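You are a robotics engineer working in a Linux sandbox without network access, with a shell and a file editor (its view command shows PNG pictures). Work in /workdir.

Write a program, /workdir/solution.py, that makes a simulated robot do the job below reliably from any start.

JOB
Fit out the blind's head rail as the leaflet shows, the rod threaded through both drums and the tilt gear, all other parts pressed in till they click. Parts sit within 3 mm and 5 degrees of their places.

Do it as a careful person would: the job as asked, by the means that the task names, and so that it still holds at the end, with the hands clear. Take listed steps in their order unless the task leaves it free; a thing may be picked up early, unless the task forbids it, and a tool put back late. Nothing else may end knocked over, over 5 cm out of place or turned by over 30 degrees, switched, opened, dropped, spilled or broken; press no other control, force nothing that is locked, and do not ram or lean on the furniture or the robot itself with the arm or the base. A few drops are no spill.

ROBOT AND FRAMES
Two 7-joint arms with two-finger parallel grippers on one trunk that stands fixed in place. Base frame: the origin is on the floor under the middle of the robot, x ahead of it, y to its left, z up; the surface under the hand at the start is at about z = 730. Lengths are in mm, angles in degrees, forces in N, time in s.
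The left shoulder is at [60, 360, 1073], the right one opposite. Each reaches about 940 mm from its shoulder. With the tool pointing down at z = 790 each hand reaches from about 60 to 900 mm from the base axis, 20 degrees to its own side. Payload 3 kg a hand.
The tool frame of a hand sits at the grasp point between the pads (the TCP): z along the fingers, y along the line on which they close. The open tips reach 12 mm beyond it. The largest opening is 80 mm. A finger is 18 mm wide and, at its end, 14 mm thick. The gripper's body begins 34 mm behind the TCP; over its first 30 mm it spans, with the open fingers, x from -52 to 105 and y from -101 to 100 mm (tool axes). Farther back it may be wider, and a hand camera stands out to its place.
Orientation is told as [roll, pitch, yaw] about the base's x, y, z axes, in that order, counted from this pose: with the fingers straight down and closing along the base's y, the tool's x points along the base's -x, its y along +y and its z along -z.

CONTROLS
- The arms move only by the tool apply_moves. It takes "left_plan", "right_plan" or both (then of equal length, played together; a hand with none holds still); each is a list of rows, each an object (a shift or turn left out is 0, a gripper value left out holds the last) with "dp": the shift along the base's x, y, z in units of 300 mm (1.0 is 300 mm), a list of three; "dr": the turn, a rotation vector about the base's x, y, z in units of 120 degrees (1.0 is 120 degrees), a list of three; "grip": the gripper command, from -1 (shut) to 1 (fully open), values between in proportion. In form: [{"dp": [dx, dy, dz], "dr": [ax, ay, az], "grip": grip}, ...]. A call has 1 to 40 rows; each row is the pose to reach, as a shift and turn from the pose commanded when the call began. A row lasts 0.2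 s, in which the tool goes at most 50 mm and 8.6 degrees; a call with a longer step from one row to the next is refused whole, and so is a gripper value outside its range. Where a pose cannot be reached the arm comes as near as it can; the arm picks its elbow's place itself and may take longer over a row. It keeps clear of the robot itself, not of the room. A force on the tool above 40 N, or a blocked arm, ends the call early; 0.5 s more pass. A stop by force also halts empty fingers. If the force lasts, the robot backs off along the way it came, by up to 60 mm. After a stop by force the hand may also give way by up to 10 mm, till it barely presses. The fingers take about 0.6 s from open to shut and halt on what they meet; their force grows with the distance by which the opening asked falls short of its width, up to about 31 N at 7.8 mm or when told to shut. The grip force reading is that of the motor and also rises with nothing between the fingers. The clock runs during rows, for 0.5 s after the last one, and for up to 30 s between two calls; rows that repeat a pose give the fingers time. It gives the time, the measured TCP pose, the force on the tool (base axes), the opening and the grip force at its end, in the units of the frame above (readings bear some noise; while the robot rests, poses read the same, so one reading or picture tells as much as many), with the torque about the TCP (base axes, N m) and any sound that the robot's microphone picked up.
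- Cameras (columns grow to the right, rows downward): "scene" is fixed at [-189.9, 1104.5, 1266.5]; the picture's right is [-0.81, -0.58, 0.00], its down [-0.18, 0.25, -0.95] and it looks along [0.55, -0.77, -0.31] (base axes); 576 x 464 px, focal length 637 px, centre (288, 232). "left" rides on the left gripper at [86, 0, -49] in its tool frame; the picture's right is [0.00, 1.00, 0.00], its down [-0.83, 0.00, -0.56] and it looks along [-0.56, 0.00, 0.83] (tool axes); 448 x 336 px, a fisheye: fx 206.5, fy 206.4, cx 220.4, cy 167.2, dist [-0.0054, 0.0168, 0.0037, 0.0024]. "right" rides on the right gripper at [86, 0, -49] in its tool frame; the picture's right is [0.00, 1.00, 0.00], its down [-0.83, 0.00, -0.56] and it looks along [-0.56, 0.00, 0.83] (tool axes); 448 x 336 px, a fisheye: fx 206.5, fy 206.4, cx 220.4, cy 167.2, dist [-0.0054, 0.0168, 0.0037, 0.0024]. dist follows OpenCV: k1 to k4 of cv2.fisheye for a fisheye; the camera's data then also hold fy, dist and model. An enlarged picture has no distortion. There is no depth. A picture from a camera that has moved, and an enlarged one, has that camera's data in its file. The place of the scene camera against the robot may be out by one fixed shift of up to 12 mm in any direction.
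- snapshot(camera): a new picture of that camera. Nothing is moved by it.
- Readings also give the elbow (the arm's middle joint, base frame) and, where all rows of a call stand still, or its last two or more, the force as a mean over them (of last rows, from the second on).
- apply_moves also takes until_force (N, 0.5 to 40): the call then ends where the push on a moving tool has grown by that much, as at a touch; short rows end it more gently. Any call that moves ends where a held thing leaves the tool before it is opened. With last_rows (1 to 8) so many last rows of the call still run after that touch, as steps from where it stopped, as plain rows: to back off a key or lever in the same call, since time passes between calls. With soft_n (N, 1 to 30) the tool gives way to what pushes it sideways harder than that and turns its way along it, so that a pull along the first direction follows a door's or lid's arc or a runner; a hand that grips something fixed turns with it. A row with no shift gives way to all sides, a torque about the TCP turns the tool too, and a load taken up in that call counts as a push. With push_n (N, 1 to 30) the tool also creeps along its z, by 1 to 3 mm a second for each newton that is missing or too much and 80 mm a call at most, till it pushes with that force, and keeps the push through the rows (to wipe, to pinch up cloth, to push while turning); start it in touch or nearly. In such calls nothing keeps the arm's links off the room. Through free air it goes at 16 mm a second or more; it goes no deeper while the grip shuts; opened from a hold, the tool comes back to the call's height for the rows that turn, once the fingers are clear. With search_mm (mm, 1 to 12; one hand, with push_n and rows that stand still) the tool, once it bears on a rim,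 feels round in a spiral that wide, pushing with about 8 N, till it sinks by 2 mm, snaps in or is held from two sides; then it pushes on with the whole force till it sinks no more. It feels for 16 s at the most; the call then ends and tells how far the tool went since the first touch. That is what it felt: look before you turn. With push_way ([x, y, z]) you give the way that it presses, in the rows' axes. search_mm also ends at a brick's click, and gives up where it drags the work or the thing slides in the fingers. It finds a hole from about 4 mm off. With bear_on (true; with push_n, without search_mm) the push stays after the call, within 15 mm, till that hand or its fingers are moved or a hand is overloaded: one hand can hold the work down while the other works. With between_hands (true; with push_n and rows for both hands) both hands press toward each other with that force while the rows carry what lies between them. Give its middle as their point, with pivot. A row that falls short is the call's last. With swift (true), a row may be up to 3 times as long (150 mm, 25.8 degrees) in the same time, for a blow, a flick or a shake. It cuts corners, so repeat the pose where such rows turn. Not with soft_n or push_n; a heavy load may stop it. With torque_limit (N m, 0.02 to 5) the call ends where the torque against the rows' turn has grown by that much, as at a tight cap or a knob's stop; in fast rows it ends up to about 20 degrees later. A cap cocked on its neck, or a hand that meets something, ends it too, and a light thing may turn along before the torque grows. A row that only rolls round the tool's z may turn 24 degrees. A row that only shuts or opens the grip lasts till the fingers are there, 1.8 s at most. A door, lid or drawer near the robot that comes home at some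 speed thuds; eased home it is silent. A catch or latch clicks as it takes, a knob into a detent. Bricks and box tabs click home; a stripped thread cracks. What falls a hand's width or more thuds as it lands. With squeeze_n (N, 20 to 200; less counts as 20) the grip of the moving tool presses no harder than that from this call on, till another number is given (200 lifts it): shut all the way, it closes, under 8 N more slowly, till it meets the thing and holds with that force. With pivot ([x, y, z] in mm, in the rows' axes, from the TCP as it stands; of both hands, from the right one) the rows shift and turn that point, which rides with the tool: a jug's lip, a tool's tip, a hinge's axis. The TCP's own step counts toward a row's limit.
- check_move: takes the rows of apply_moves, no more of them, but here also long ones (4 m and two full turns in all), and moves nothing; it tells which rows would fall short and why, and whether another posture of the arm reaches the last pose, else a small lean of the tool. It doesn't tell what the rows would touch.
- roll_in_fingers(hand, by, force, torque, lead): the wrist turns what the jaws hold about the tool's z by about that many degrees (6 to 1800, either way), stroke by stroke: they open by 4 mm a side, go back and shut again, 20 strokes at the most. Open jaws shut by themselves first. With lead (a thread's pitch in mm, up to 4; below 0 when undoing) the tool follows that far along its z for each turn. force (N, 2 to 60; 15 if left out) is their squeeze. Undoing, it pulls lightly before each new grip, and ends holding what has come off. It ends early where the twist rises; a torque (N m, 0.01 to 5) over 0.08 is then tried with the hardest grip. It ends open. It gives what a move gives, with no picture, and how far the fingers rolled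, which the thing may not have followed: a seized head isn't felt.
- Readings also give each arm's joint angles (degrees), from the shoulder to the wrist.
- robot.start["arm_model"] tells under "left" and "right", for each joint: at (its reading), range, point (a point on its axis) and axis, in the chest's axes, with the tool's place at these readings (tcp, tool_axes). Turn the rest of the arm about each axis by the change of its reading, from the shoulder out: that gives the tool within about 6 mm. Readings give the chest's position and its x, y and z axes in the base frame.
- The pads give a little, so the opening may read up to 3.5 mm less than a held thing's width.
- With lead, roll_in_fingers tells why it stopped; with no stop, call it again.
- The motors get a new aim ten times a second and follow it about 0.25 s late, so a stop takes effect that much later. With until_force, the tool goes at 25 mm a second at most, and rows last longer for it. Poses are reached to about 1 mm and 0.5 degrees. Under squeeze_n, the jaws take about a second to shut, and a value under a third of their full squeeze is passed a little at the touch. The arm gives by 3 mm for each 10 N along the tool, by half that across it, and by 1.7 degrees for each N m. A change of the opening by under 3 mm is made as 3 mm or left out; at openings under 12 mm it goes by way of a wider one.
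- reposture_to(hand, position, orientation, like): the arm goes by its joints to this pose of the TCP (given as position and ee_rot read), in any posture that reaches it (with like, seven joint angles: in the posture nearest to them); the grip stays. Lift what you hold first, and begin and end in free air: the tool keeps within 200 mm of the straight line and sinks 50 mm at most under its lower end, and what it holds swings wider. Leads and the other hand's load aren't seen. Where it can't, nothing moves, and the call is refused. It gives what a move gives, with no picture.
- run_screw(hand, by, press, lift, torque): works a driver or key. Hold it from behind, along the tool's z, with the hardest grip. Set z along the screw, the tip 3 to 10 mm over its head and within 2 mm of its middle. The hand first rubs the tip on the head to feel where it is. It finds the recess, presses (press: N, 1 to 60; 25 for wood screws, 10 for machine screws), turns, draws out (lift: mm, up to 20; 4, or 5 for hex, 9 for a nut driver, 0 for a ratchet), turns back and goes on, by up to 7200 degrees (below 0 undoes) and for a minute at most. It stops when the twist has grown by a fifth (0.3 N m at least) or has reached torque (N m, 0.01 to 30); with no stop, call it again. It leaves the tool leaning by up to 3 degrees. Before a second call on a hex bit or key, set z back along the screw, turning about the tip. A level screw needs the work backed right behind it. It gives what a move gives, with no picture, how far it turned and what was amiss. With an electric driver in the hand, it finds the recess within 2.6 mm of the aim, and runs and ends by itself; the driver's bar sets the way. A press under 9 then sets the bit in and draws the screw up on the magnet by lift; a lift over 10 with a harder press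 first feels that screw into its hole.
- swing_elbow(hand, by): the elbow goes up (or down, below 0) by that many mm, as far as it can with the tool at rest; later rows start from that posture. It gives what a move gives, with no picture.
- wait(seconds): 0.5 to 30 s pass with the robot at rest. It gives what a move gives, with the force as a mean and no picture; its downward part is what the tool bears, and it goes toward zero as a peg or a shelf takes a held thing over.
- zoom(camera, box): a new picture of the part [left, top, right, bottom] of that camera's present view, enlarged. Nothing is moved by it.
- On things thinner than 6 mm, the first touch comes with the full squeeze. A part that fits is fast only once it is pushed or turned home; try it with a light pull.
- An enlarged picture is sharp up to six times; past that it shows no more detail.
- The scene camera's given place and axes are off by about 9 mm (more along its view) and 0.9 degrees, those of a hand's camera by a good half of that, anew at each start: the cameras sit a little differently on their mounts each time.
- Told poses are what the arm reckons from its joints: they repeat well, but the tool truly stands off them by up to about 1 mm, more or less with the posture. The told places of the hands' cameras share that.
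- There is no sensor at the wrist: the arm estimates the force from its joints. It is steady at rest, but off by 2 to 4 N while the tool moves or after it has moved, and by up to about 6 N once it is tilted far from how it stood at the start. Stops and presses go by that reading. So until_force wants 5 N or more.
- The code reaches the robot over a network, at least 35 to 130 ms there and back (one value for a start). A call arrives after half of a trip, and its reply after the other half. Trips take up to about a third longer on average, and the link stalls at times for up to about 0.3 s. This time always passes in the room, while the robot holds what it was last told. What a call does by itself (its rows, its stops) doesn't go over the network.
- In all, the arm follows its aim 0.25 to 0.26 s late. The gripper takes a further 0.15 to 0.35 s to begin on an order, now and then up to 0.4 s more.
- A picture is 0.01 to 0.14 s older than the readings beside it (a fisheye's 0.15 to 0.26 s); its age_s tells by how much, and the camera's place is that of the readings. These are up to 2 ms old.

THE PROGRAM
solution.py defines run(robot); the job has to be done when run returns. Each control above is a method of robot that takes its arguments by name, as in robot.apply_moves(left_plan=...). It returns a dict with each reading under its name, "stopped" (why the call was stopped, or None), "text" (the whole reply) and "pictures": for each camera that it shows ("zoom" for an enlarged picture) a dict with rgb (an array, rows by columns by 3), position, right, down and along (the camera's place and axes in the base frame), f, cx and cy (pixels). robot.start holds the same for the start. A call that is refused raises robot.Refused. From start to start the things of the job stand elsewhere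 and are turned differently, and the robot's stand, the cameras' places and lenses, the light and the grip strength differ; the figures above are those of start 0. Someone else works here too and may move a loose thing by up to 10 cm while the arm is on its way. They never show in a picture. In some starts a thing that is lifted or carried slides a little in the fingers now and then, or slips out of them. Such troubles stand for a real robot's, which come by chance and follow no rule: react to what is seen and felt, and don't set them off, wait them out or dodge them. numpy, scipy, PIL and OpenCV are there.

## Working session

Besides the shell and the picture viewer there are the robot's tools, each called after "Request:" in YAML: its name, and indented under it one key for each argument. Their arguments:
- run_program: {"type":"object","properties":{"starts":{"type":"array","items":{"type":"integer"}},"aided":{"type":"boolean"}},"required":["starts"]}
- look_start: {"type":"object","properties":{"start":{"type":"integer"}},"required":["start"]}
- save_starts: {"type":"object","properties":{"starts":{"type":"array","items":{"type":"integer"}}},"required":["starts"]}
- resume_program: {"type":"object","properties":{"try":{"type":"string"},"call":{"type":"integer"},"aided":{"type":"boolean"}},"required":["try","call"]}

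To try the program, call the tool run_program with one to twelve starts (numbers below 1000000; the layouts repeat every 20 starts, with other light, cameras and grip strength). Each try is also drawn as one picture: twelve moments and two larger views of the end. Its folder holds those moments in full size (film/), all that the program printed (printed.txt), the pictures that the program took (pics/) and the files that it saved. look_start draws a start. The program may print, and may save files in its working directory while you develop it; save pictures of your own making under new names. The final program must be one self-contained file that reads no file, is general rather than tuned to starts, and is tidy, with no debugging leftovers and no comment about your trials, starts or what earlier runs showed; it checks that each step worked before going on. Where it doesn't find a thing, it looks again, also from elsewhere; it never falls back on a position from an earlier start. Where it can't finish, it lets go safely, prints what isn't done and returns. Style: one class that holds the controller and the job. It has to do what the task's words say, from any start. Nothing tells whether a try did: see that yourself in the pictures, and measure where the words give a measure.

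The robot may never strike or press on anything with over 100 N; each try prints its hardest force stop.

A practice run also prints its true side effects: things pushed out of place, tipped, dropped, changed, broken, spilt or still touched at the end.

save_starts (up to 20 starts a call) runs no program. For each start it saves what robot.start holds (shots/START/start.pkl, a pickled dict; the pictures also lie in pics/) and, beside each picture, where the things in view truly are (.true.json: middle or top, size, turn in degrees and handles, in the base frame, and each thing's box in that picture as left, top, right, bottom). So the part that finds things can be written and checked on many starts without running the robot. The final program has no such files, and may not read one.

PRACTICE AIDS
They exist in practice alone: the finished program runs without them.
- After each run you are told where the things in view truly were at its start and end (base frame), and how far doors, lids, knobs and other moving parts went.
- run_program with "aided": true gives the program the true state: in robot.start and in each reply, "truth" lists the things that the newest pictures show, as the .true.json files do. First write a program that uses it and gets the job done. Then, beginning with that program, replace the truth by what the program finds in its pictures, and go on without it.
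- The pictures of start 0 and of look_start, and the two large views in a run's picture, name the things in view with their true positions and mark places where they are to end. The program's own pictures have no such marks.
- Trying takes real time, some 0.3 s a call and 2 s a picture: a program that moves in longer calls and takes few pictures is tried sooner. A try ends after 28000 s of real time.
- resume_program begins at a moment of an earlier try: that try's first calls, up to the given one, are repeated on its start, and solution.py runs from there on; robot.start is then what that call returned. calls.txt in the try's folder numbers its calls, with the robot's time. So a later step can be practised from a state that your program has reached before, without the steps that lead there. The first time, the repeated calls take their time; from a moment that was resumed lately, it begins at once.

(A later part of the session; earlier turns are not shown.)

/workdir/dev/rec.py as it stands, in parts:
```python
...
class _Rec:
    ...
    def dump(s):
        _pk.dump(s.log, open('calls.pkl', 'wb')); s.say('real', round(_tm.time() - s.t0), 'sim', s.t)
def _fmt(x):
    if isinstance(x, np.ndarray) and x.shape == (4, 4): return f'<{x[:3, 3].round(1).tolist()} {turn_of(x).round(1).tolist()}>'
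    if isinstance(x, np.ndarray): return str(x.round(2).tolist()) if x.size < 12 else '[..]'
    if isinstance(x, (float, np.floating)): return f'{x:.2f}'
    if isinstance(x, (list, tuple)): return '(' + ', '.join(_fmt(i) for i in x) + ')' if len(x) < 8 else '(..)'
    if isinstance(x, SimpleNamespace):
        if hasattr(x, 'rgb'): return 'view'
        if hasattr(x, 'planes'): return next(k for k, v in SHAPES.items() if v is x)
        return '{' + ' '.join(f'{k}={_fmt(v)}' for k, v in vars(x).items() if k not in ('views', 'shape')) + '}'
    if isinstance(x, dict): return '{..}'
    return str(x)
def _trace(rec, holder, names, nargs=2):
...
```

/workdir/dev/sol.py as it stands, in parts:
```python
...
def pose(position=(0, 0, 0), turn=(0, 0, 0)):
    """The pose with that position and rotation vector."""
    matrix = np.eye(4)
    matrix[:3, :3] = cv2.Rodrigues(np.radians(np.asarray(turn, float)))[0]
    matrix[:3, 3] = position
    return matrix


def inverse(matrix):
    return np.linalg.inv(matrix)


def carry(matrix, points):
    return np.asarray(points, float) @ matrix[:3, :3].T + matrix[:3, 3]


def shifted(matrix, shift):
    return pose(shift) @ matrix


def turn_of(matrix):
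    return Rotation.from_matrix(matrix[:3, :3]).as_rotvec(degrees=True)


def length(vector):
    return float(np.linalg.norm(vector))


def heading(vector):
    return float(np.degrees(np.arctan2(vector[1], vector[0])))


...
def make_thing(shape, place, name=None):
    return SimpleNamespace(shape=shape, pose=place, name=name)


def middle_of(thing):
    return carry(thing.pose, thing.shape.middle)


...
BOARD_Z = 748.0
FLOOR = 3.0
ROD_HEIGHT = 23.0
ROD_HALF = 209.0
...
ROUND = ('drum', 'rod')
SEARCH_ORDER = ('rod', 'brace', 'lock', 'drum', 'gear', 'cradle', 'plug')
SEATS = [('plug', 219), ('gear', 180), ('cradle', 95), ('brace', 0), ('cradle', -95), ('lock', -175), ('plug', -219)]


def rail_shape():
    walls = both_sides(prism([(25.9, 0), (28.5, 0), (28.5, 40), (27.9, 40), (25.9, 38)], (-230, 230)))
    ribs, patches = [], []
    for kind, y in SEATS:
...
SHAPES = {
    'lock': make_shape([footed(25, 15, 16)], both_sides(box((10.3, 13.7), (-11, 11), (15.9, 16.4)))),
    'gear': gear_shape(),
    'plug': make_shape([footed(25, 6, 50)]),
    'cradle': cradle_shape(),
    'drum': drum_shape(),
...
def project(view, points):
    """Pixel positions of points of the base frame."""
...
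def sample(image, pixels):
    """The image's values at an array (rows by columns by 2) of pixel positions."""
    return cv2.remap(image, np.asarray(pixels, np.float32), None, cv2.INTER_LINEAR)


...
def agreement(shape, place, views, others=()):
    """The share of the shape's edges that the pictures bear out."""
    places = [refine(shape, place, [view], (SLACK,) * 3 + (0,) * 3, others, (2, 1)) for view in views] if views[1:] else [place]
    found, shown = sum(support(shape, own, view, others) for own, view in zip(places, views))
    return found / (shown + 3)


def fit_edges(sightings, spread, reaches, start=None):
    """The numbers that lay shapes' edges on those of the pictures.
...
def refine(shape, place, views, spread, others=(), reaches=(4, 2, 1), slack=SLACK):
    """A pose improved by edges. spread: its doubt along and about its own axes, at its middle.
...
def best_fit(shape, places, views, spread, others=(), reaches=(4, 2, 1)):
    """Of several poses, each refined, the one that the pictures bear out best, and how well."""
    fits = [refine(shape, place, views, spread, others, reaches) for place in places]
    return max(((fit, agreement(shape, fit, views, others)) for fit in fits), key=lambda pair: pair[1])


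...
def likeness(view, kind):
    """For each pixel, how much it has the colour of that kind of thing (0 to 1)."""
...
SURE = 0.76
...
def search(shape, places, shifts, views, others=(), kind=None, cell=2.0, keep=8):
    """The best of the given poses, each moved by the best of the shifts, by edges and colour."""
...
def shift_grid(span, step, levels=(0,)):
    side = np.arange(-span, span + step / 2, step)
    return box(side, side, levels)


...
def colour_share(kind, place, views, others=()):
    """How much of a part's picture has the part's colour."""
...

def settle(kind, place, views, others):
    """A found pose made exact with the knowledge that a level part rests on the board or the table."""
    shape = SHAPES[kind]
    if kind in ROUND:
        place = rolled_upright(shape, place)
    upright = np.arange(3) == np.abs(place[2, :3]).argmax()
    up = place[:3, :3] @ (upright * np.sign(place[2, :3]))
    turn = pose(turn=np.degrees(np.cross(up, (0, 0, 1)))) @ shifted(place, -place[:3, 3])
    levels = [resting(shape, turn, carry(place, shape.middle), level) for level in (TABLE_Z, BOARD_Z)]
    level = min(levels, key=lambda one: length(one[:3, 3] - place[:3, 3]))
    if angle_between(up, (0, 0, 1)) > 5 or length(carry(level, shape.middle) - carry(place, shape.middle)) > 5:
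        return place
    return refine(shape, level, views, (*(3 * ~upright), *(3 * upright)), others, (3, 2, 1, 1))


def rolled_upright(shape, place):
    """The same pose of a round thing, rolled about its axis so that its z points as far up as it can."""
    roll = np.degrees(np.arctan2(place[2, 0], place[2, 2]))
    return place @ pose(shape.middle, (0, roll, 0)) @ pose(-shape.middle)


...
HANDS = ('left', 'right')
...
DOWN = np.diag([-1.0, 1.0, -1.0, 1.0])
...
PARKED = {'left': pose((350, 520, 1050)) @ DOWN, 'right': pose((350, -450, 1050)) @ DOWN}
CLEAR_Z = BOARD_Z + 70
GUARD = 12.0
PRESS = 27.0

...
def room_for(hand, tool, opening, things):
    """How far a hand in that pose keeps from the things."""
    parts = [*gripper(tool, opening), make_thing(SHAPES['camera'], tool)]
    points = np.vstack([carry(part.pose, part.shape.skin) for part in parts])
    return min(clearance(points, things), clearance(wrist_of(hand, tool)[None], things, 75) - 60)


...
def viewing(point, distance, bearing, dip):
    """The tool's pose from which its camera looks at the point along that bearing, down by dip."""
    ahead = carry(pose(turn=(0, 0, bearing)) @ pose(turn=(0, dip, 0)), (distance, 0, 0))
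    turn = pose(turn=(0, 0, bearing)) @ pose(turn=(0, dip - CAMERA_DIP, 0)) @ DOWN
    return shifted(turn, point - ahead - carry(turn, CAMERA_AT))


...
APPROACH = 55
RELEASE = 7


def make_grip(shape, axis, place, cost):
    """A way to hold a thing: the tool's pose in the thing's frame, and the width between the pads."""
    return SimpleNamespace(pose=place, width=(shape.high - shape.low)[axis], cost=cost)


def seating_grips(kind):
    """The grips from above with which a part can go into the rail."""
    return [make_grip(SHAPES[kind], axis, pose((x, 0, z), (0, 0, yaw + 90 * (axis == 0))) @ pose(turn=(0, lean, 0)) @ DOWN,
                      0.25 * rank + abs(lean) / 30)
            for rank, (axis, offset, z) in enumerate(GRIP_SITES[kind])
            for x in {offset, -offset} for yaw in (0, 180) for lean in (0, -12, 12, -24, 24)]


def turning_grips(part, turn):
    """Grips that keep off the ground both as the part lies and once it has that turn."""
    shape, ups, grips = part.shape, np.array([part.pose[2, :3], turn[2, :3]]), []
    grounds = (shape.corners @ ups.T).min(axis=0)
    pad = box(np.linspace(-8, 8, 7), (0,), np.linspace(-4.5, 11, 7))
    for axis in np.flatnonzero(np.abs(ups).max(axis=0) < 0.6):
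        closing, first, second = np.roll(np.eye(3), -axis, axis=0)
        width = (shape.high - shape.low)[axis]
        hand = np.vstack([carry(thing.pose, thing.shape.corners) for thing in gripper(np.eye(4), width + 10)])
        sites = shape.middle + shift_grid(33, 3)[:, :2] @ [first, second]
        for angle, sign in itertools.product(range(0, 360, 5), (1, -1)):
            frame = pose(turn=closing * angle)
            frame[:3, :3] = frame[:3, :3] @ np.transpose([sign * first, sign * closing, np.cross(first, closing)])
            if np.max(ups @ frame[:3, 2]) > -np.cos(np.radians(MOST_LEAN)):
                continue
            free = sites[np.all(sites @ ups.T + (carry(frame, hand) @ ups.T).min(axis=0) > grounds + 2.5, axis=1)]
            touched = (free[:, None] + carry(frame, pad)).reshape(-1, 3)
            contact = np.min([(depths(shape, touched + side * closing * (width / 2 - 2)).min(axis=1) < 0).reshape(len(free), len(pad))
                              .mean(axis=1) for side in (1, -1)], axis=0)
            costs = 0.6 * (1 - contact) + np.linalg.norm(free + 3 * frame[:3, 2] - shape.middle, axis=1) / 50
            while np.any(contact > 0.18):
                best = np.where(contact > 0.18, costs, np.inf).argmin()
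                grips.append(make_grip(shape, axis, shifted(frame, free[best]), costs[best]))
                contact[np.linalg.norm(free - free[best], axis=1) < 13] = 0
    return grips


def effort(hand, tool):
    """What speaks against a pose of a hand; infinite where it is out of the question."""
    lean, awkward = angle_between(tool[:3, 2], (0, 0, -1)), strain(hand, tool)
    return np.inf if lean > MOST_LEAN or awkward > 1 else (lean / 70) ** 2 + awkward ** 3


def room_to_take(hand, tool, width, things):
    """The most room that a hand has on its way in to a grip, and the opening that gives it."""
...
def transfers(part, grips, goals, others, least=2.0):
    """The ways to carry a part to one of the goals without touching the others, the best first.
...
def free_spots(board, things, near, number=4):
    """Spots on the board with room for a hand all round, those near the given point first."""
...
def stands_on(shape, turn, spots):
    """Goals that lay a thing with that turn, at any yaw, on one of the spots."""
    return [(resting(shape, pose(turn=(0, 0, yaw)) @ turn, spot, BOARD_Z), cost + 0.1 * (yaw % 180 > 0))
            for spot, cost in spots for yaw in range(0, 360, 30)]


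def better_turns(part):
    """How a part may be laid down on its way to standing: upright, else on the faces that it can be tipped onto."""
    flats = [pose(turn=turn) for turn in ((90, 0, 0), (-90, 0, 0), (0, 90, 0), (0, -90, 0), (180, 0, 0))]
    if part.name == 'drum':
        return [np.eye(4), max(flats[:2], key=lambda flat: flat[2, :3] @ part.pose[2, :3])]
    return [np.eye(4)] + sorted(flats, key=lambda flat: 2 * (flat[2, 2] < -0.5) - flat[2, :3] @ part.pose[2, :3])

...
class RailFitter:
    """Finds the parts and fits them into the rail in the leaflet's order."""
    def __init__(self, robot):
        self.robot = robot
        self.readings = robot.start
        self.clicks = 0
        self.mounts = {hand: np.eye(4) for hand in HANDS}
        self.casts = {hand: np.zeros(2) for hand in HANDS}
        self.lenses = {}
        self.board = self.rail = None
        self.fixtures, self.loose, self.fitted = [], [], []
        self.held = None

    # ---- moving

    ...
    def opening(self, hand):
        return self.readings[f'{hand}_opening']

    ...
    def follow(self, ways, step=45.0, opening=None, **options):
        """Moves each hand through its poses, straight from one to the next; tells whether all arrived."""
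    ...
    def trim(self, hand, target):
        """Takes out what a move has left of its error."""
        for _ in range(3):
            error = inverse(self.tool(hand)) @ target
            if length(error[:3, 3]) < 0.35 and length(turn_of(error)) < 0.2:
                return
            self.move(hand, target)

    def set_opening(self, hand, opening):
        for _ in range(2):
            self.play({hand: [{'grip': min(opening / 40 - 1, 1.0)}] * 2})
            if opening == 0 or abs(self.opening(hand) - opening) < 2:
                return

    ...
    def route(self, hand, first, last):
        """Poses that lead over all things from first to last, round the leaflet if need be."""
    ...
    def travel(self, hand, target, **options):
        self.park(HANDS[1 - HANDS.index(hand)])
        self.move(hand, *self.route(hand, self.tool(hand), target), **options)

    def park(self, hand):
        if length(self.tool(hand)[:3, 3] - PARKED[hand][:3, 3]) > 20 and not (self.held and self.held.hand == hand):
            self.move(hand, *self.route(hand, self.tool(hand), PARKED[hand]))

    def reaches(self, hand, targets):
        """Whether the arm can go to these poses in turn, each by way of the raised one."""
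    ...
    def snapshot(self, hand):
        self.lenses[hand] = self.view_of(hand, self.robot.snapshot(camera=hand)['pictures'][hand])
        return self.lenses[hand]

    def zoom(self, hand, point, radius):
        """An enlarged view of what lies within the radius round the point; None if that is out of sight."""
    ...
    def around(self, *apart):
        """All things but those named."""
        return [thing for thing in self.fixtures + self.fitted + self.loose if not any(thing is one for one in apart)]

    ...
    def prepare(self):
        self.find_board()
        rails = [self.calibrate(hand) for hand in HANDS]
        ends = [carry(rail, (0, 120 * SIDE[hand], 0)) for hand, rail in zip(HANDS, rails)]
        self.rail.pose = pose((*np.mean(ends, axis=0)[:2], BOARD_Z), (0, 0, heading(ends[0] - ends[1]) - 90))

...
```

```bash
cd /workdir; cat > dev/src/60_steps.py <<'EOF'

    def register(self, view, point):
        """Moves a view's camera so that the rail and the parts in it show where they belong; gives that move."""
        things = [self.rail, *self.fitted]
        centre = shifted(self.rail.pose, point - self.rail.pose[:3, 3])
        others = [*view.blinds, *self.loose, *([self.load()] if self.held else [])]

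        def moved(numbers):
            return centre @ pose(numbers[:3], numbers[3:]) @ inverse(centre)

        sightings = [(thing.shape, view, lambda n, place=thing.pose: moved(n) @ place,
                      others + [other for other in things if other is not thing]) for thing in things]
        move = inverse(moved(fit_edges(sightings, (1.5, 1.5, 0.6, 0.15, 0.15, 0.25), (3, 2, 1.5, 1, 1))))
        view.eye = move @ view.eye
        view.blinds = [make_thing(thing.shape, move @ thing.pose) for thing in view.blinds]
        return move

    # ---- taking and letting go

    def load(self):
        """The held part where it is now."""
        return make_thing(self.held.part.shape, self.tool(self.held.hand) @ self.held.pose, self.held.part.name)

    def choose(self, ways):
        """The first of these transfers that the arm can make; None if there is none."""
        for way in itertools.islice(ways, 16):
            if self.reaches(way.hand, [way.part.pose @ way.grip.pose, way.goal @ way.grip.pose]):
                return way
        return None

    def confirm(self, hand, part):
        """Looks from close by whether the part still lies where it was found, and corrects its pose."""
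        view, others = self.zoom(hand, middle_of(part), 60), self.around(part)
        if view is None:
            raise RuntimeError(f'the {part.name} is out of the camera\'s sight')
        places = [part.pose] + search(part.shape, [part.pose], shift_grid(14, 1), [view], others, part.name, cell=1.0)
        place, score = best_fit(part.shape, places, [view], (1.5,) * 3 + (2,) * 3, others)
        if score < max(0.66 - 0.1 * self.mishaps, 0.4):
            raise RuntimeError(f'the {part.name} is no longer where it was found')
        part.pose = settle(part.name, place, [view], others)

    def grasp(self, hand, part, grip, opening):
        """Closes a hand that waits over the part on it, and lifts it."""
        take = part.pose @ grip.pose
        self.follow({hand: [take @ pose((0, 0, -APPROACH)), take]}, until_force=GUARD)
        if length(self.tool(hand)[:3, 3] - take[:3, 3]) < 2.5:
            self.set_opening(hand, 0)
            if max(grip.width - 6, 3) < self.opening(hand) < grip.width + 2.5:
                self.loose = [thing for thing in self.loose if thing is not part]
                self.held = SimpleNamespace(hand=hand, part=part, pose=inverse(grip.pose), width=grip.width)
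                self.move(hand, self.raised(self.tool(hand)))
                return
        self.withdraw(hand, opening)
        raise RuntimeError(f'the fingers did not get hold of the {part.name}')

    def pick(self, way):
        hand, part = way.hand, way.part
        self.travel(hand, self.raised(part.pose @ way.grip.pose @ pose((0, 0, -APPROACH))), opening=way.opening)
        self.confirm(hand, part)
        if room_for(hand, part.pose @ way.grip.pose, way.opening, self.around()) < 0.5:
            raise RuntimeError(f'there is no room to take the {part.name}')
        self.grasp(hand, part, way.grip, way.opening)

    def withdraw(self, hand, opening):
        """Opens a hand and draws it back along its fingers."""
        self.set_opening(hand, opening)
        self.held = None
        back = self.tool(hand) @ pose((0, 0, -APPROACH))
        self.move(hand, back, self.raised(back), step=25)

    def look_in_hand(self, against=None):
        """Measures how the part sits in the fingers; against a point of the rail, if one is given."""
        hand, name, shape = self.held.hand, self.held.part.name, self.held.part.shape
        view = self.zoom(hand, middle_of(self.load()), 55 if against is None else 75)
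        place = self.load().pose if against is None else self.register(view, against) @ self.load().pose
        closing = np.arange(3) == np.abs(self.held.pose[1, :3]).argmax()
        spread = (*np.where(closing, 0.7, 4), *np.where(closing, 5, 0.4))
        fit, score = best_fit(shape, [place], [view], spread, reaches=(4, 3, 2, 1))
        if score < SURE:
            turned = [place @ pose(shape.middle, closing * angle) @ pose(-shape.middle) for angle in range(-40, 41, 4)]
            places = [shifted(one, depth * view.eye[:3, 2]) for one in turned for depth in (-8, 0, 8)]
            shifts = np.outer(np.arange(-18, 18.5), np.cross(view.eye[:3, 2], view.tool[:3, 1]))
            fit, score = best_fit(shape, [fit, *search(shape, places, shifts, [view], view.blinds, name, cell=1.0)],
                                  [view], spread, reaches=(3, 2, 1))
        if score < 0.45:
            raise RuntimeError(f'the {name} does not show between the fingers')
        self.held.pose = inverse(self.tool(hand)) @ (rolled_upright(shape, fit) if name in ROUND and closing[1] else fit)

    def put_down(self, goal, look=True):
        """Lays the held part down in that pose."""
        hand, part = self.held.hand, self.held.part
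        self.travel(hand, self.raised(goal @ inverse(self.held.pose)))
        if look:
            self.look_in_hand()
        put = goal @ inverse(self.held.pose)
        self.move(hand, self.raised(put))
        self.follow({hand: [shifted(put, (0, 0, 4))]}, until_force=GUARD)
        if not self.readings['stopped']:
            self.follow({hand: [shifted(put, (0, 0, -1.5))]}, step=2, until_force=GUARD)
        part.pose = goal
        self.loose.append(part)
        self.withdraw(hand, self.held.width + RELEASE + 3)

    def rearrange(self, part, near):
        """Moves a part to a free spot, standing if that can be done in one go; tells whether it could."""
        others = self.around(part)
        spots = free_spots(self.board, others, near)
        for turn in better_turns(part):
            way = self.choose(transfers(part, turning_grips(part, turn), stands_on(part.shape, turn, spots), others))
            if way:
                self.pick(way)
                self.put_down(way.goal)
                return True
        return False

    def recover(self):
        """After a mishap, lays down what is still held and forgets where the loose parts lay."""
        self.mishaps += 1
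        if self.held:
            hand = self.held.hand
            self.set_opening(hand, 0)
            if self.opening(hand) > 3:
                self.put_down(self.held.part.pose, look=False)
            else:
                self.lost_at = middle_of(self.load())
                self.withdraw(hand, 0)
        self.loose = []

    # ---- fitting parts

    def place_in_rail(self, kind, y):
        lift = {'drum': ROD_HEIGHT - SHAPES['drum'].middle[2], 'rod': ROD_HEIGHT}.get(kind, 0)
        return self.rail.pose @ pose((0, y, FLOOR + lift))

    def press(self, hand):
        """Presses straight down, slowly, till the hand bears firmly."""
        self.follow({hand: [shifted(self.tool(hand), (0, 0, -18))]}, step=1.0, until_force=PRESS)

    def seat(self, goal):
        """Presses the held part into its place in the rail and lets go of it."""
        hand, part, width = self.held.hand, self.held.part, self.held.width
        for _ in range(3):
            self.travel(hand, self.raised(goal @ inverse(self.held.pose)))
            self.look_in_hand(against=goal[:3, 3])
            put = goal @ inverse(self.held.pose)
            if room_for(hand, put, width + RELEASE, self.around()) < -1:
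                raise RuntimeError(f'the {part.name} has slid too far in the fingers')
            self.trim(hand, shifted(put, (0, 0, OVER_RAIL_Z - goal[2, 3])))
            self.follow({hand: [shifted(put, (0, 0, 4))]}, until_force=GUARD)
            if self.opening(hand) < width - 6:
                raise RuntimeError(f'the {part.name} has slipped out of the fingers')
            if self.tool(hand)[2, 3] < put[2, 3] + 8:
                break
        else:
            raise RuntimeError(f'the {part.name} does not go into the rail')
        self.press(hand)
        self.withdraw(hand, width + RELEASE)

    def misfit(self, hand, part):
        """How far a part is seen from its place in the rail: 1 is the most that may pass."""
        view = self.zoom(hand, middle_of(part), 75)
        self.register(view, middle_of(part))
        others = self.around(part)
        places = [shifted(part.pose, (0, 0, rise)) for rise in (0, 4, 8)]
        place, score = best_fit(part.shape, places, [view], (0.5, 0.5, 3, 2, 2 * (part.name not in ROUND), 1), others, (3, 2, 1, 1))
        if score < 0.45 or colour_share(part.name, place, [view], others) < 0.2:
            return np.inf
        return max(length(carry(place, part.shape.middle) - middle_of(part)) / 2.5,
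                   length(turn_of(inverse(part.pose) @ place)) / 4)

    def push_home(self, hand, part):
        """Presses on a part in the rail with the shut fingertips."""
        top = FLOOR if part.name == 'cradle' else part.shape.high[2]
        tools = [part.pose @ pose((0, 0, top + 12), (0, 0, yaw)) @ DOWN for yaw in (0, 90, 180, 270)]
        raised = [shifted(tool, (0, 0, 3)) for tool in tools]
        tool = min(raised, key=lambda one: effort(hand, one) - 2 * min(room_for(hand, one, 0, self.around()), 2))
        self.travel(hand, self.raised(tool), opening=0)
        self.follow({hand: [tool]}, until_force=GUARD)
        self.press(hand)
        self.withdraw(hand, 0)

    def loose_part(self, kind):
        """The loose part of that kind that lies farthest to the left, where the rail is filled first."""
        if not any(thing.name == kind for thing in self.loose):
            self.survey([name for name, _ in self.steps])
        parts = [thing for thing in self.loose if thing.name == kind]
        if not parts:
            raise RuntimeError(f'no {kind} is in sight')
        return max(parts, key=lambda part: part.pose[1, 3])

    def fit(self, kind, y):
        """Fits a part, first standing it up or clearing the way to it if need be."""
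        goal = self.place_in_rail(kind, y)
        for _ in range(5):
            part = self.loose_part(kind)
            goals = [(goal, 0), (goal @ pose(turn=(0, 0, 180)), 0)]
            way = self.choose(transfers(part, seating_grips(kind), goals, self.around(part)))
            if way:
                break
            nearest = sorted(self.loose, key=lambda thing: length(middle_of(thing) - middle_of(part)))[:3]
            if not any(self.rearrange(thing, goal[:3, 3]) for thing in nearest if thing.name != 'rod'):
                raise RuntimeError(f'the {kind} lies where no hand can take it')
        else:
            raise RuntimeError(f'the {kind} could not be stood up')
        self.pick(way)
        clicks = self.clicks
        self.seat(way.goal)
        part = make_thing(part.shape, way.goal, kind)
        misfit = self.misfit(way.hand, part)
        if self.clicks == clicks and misfit < np.inf and (misfit > 1 or kind != 'drum'):
            self.push_home(way.hand, part)
            misfit = self.misfit(way.hand, part)
        if self.clicks == clicks and misfit > 1:
            self.lost_at = middle_of(part)
            raise RuntimeError(f'the {kind} is not home')
        self.fitted.append(part)

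    # ---- threading the rod

    def pick_rod(self):
        """Takes the rod with the right hand, a little behind its middle."""
        rod = self.loose_part('rod')
        if rod.pose[:3, 1] @ self.rail.pose[:3, 1] < 0:
            rod.pose = rod.pose @ pose(turn=(0, 0, 180))
        others = self.around(rod)
        self.travel('right', viewing(middle_of(rod), 190, heading(rod.pose[:, 0]), 52), opening=80)
        views = [self.snapshot('right'), self.zoom('right', middle_of(rod), 110)]
        self.travel('right', self.raised(rod.pose @ rod_grip(8).pose @ pose((0, 0, -APPROACH))), opening=30)
        views.append(self.zoom('right', carry(rod.pose, (0, ROD_GRIP_AT - 40, 0)), 110))
        places = [rod.pose @ pose((x, 0, z), (pitch, 0, 0))
                  for x in range(-9, 10, 3) for z in range(-18, 40, 3) for pitch in range(-6, 7, 2)]
        place = max(places, key=lambda one: sum(colour_share('rod', one, [view]) for view in views[1:]))
        place = refine(rod.shape, place, views, (4, 0, 4, 2, 0, 2), others, (5, 3, 2, 1))
        if agreement(rod.shape, place, views[1:], others) < 0.5:
            raise RuntimeError('the rod is no longer where it was found')
        rod.pose = place @ pose((0, np.mean([rod_end(views[0], place, end) for end in (1, -1)]), 0))
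        options = [(rod.pose @ pose(turn=(0, roll, 0)), rod_grip(height), opening)
                   for roll in (0, 15, 30, -15, -30) for height in (8, 10) for opening in (30, 16)]
        rooms = [min(room_to_take('right', place @ grip.pose, opening - 14, others)[0], 4) for place, grip, opening in options]
        if max(rooms) < 0.3:
            raise RuntimeError('there is no room to take the rod')
        rod.pose, grip, opening = options[int(np.argmax(rooms))]
        self.move('right', self.raised(rod.pose @ grip.pose @ pose((0, 0, -APPROACH))), opening=opening)
        self.grasp('right', rod, grip, opening)

    def carry_rod(self, tip, rise=0.0, **options):
        """Moves the held rod to the line of the drums, its leading end at that y of the rail; tells whether it got there."""
        target = shifted(self.place_in_rail('rod', tip - ROD_HALF), (0, 0, rise)) @ inverse(self.held.pose)
        self.follow({'right': [target]}, until_force=GUARD, **options)
        if self.opening('right') < 3:
            raise RuntimeError('the rod has slipped out of the fingers')
        return not self.readings['stopped']

    def watch_rod(self, tip):
        """Puts the left camera where it sees the rod's leading end from the side."""
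        point = self.place_in_rail('rod', tip - 30)[:3, 3]
        self.move('left', *self.route('left', self.tool('left'), viewing(point, 190, heading(self.rail.pose[:, 0]), 50)))

    def sight_rod(self):
        """Measures the held rod against the rail, from behind and from the side; gives how far its end is off the line."""
        rod, tool = self.load(), self.tool('right')
        points = {'right': carry(tool, (-25, 0, 20)), 'left': carry(rod.pose, (0, ROD_HALF - 30, 0))}
        views = [self.zoom(hand, point, 90) for hand, point in points.items()]
        moves = [self.register(view, point) for view, point in zip(views, points.values())]
        places = [moves[0] @ tool @ pose(turn=(0, pivot, 0)) @ self.held.pose for pivot in np.arange(-12, 12.1, 0.4)]
        place = max(places, key=lambda one: colour_share('rod', one, views[1:], self.around()))
        place = place @ pose((0, rod_end(views[1], place, 1), 0))
        place = refine(rod.shape, place, views, (1, 2, 1.5, 1, 0, 1), self.around(), (4, 3, 2, 1, 1), slack=0.2)
        if min(agreement(rod.shape, place, [view], self.around()) for view in views) < 0.4:
            raise RuntimeError('the rod does not show where it is held')
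        self.held.pose = inverse(tool) @ place
        return length(carry(inverse(self.place_in_rail('rod', 0)) @ place, (0, ROD_HALF, 0))[::2])

    def enter_drum(self, before, beyond):
        """Aims the rod's end from one y of the rail and pushes it on to the other."""
        self.watch_rod(before)
        for _ in range(4):
            for _ in range(4):
                self.carry_rod(before)
                if self.sight_rod() < 1.2:
                    break
            self.carry_rod(before)
            if self.carry_rod(beyond, step=5):
                return
        raise RuntimeError('the rod does not go into the drum')

    def thread_rod(self):
        """Feeds the rod in from the lock's end, through both drums and the gear, in two strokes."""
        self.pick_rod()
        self.move('right', *self.route('right', self.tool('right'),
                                       shifted(self.place_in_rail('rod', -134 - ROD_HALF), (0, 0, 45)) @ inverse(self.held.pose)))
        self.watch_rod(-134)
        self.sight_rod()
        self.carry_rod(-134, rise=25)
        self.enter_drum(-134, 56)
        self.enter_drum(56, LAST_GRIP_Y - ROD_GRIP_AT + ROD_HALF)
        self.park('left')
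        self.finish_rod(carry(inverse(self.rail.pose), middle_of(self.load()))[1])

    def finish_rod(self, y):
        """Grips the rod, whose middle is at that y, farther back and pushes it to its place."""
        grip = rod_grip(8, LAST_GRIP_Y)
        self.set_opening('right', 15)
        take = shifted(self.tool('right'), self.rail.pose[:3, 1] * (y - carry(inverse(self.rail.pose), self.tool('right')[:3, 3])[1] + LAST_GRIP_Y))
        self.move('right', take, until_force=GUARD)
        self.set_opening('right', 0)
        self.held.pose = inverse(self.tool('right')) @ self.place_in_rail('rod', y)
        for _ in range(4):
            self.carry_rod(ROD_HALF, step=5)
            view = self.zoom('right', carry(self.load().pose, (0, 20 - ROD_HALF, 0)), 70)
            self.register(view, carry(self.load().pose, (0, 20 - ROD_HALF, 0)))
            y = carry(inverse(self.rail.pose), middle_of(self.load()))[1]
            y += rod_end(view, self.place_in_rail('rod', y), -1)
            self.held.pose = inverse(self.tool('right')) @ self.place_in_rail('rod', y)
            if abs(y) < 1:
                break
        self.withdraw('right', 15)
        if abs(y) > 2.5:
            raise RuntimeError('the rod does not go home')
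        self.fitted.append(make_thing(SHAPES['rod'], self.place_in_rail('rod', 0), 'rod'))

    # ---- the job

    def do_step(self, kind, y):
        """Does one step of the leaflet, starting it over after a mishap."""
        self.mishaps = 0
        while True:
            try:
                return self.thread_rod() if kind == 'rod' else self.fit(kind, y)
            except RuntimeError as trouble:
                print(f'{NAMES[kind]}: {trouble}')
                self.recover()
                if self.mishaps >= 6:
                    raise

    def work(self):
        try:
            self.prepare()
            while self.steps:
                self.do_step(*self.steps[0])
                self.steps.pop(0)
        except (RuntimeError, self.robot.Refused) as trouble:
            print(f'Stopped: {trouble}. Not fitted: ' + ', '.join(NAMES[kind] for kind, _ in self.steps))
        for hand in HANDS:
            self.park(hand)


def run(robot):
    RailFitter(robot).work()
EOF
python3 - <<'EOF'
p='/workdir/dev/src/50_job.py'; s=open(p).read()
s=s.replace("""        self.held = None

    # ---- moving""","""        self.held = self.lost_at = None
        self.steps = list(STEPS)
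        self.mishaps = 0

    # ---- moving""")
open(p,'w').write(s.rstrip()+'\n')
p='/workdir/dev/src/20_models.py'; s=open(p).read()
s=s.replace("""('plug', -219)]
""","""('plug', -219)]
STEPS = [('lock', -175), ('gear', 180), ('plug', 219), ('cradle', 95), ('cradle', -95), ('drum', 95), ('drum', -95),
         ('rod', 0), ('brace', 0), ('plug', -219)]
NAMES = {'lock': 'cord lock', 'gear': 'tilt gear', 'plug': 'end plug', 'cradle': 'drum cradle', 'drum': 'tape drum',
         'rod': 'tilt rod', 'brace': 'centre brace'}
""")
open(p,'w').write(s)
p='/workdir/dev/src/40_grips.py'; s=open(p).read()
s=s.replace("CLEAR_Z = BOARD_Z + 70\n","CLEAR_Z = BOARD_Z + 70\nOVER_RAIL_Z = BOARD_Z + 57\n")
open(p,'w').write(s)
p='/workdir/dev/src/45_plans.py'; s=open(p).read()
s=s.replace("RELEASE = 7\n","RELEASE = 7\nROD_GRIP_AT = -27\nLAST_GRIP_Y = -138\n")
s=s.replace('''def turning_grips(''','''def rod_grip(height, y=ROD_GRIP_AT):
    """The grip across the rod, with the camera looking toward its leading end."""
    return make_grip(SHAPES['rod'], 0, pose((0, y, height), (0, 0, 90)) @ DOWN, 0)


def turning_grips(''')
open(p,'w').write(s)
p='/workdir/dev/src/30_vision.py'; s=open(p).read()
s=s.replace('''def settle(''','''def rod_end(view, place, end):
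    """How much farther along the rod's y the view shows that end of it (1 or -1) than the pose has it."""
    steps = np.arange(-30, 30, 0.5)
    points = carry(place, np.outer(end * (ROD_HALF + steps), (0, 1, 0)))
    colour = sample(likeness(view, 'rod'), project(view, points)[None])[0]
    return end * steps[np.cumsum(colour - 0.5 * max(np.median(colour[:20]), 0.3)).argmax()]


def settle(''')
open(p,'w').write(s)
EOF
cat > dev/run_job.py <<'EOF'
def _state(job):
    th = lambda L: [(t.name, t.pose) for t in L]
    lens = {h: {k: v for k, v in vars(w).items() if k in ('eye', 'tool', 'lens', 'centre', 'focal')} for h, w in job.lenses.items()}
    return dict(mounts=job.mounts, casts=job.casts, things=[(t.name, t.pose, 0) for t in job.fixtures], loose=th(job.loose), fitted=th(job.fitted), steps=list(job.steps), lenses=lens)
def _restore(job, st):
    mk = lambda L: [make_thing(SHAPES[t[0]], np.array(t[1]), t[0]) for t in L]
    job.mounts, job.casts, job.steps = st['mounts'], st['casts'], st['steps']
    job.fixtures, job.loose, job.fitted = mk(st['things']), mk(st['loose']), mk(st['fitted'])
    job.board, job.rail = job.fixtures[:2]
    job.lenses = {h: SimpleNamespace(rgb=np.zeros((336, 448, 3), np.uint8), **w) for h, w in st['lenses'].items()}
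    job.prepare = lambda: None
    if st.get('readings'): job.readings = st['readings']
def run(robot):
    import builtins, traceback
    rec = _Rec(robot); job = RailFitter(rec); states = {}
    if '_RESUME' in globals(): _restore(job, _pk.loads(_RESUME))
    def say(*a): builtins.print(*a); rec.say('PRINT', *a)
    globals()['print'] = say
    _trace(rec, globals(), ['identify'], 2); _trace(rec, globals(), ['best_fit', 'rod_end', 'leaflet_from', 'rod_from'], 0)
    _trace(rec, job, ['calibrate', 'register', 'misfit', 'sight_rod', 'choose', 'confirm', 'push_home', 'rearrange', 'recover', 'pick_rod'], 0)
    look = job.look_in_hand
    def look2(**k):
        before = job.held.pose; look(**k); rec.say('in hand', job.held.part.name, 'moved by', _fmt(pose(-job.held.part.shape.middle) @ inverse(before) @ job.held.pose @ pose(job.held.part.shape.middle)))
    job.look_in_hand = look2
    survey = job.survey
    def survey2(kinds):
        survey(kinds)
        for t in job.loose: rec.say('FOUND', t.name, _fmt(middle_of(t)), _fmt(turn_of(t.pose)), _fmt(getattr(t, 'score', 0)))
    job.survey = survey2
    step = job.do_step
    def step2(kind, y):
        states[len(rec.log) - 1] = _pk.loads(_pk.dumps({**_state(job), 'readings': {k: v for k, v in job.readings.items() if k not in ('pictures', 'truth')}}))
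        rec.say('STEP', kind, y)
        if globals().get('_STOP') == kind: raise RuntimeError('practice ends here')
        return step(kind, y)
    job.do_step = step2
    try: job.work()
    except Exception: rec.say(traceback.format_exc()); raise
    finally:
        _pk.dump({**_state(job), 'states': states}, open('state.pkl', 'wb')); rec.dump()
EOF
sed -i "s/if k not in ('views', 'shape')/if k not in ('views', 'shape', 'part', 'goal')/" dev/rec.py
python3 dev/build.py dev/rec.py dev/run_job.py; python3 -c "
import ast;ast.parse(open('/workdir/solution.py').read())"; wc -l solution.py; cat runs/009_start7/calls.txt | tail -3; python3 -m pyflakes dev/sol.py 2>&1 | head
```

```text
1614 solution.py
80 550.2 s zoom
81 564.5 s zoom
82 592.6 s zoom
python3.13: No module named pyflakes
```

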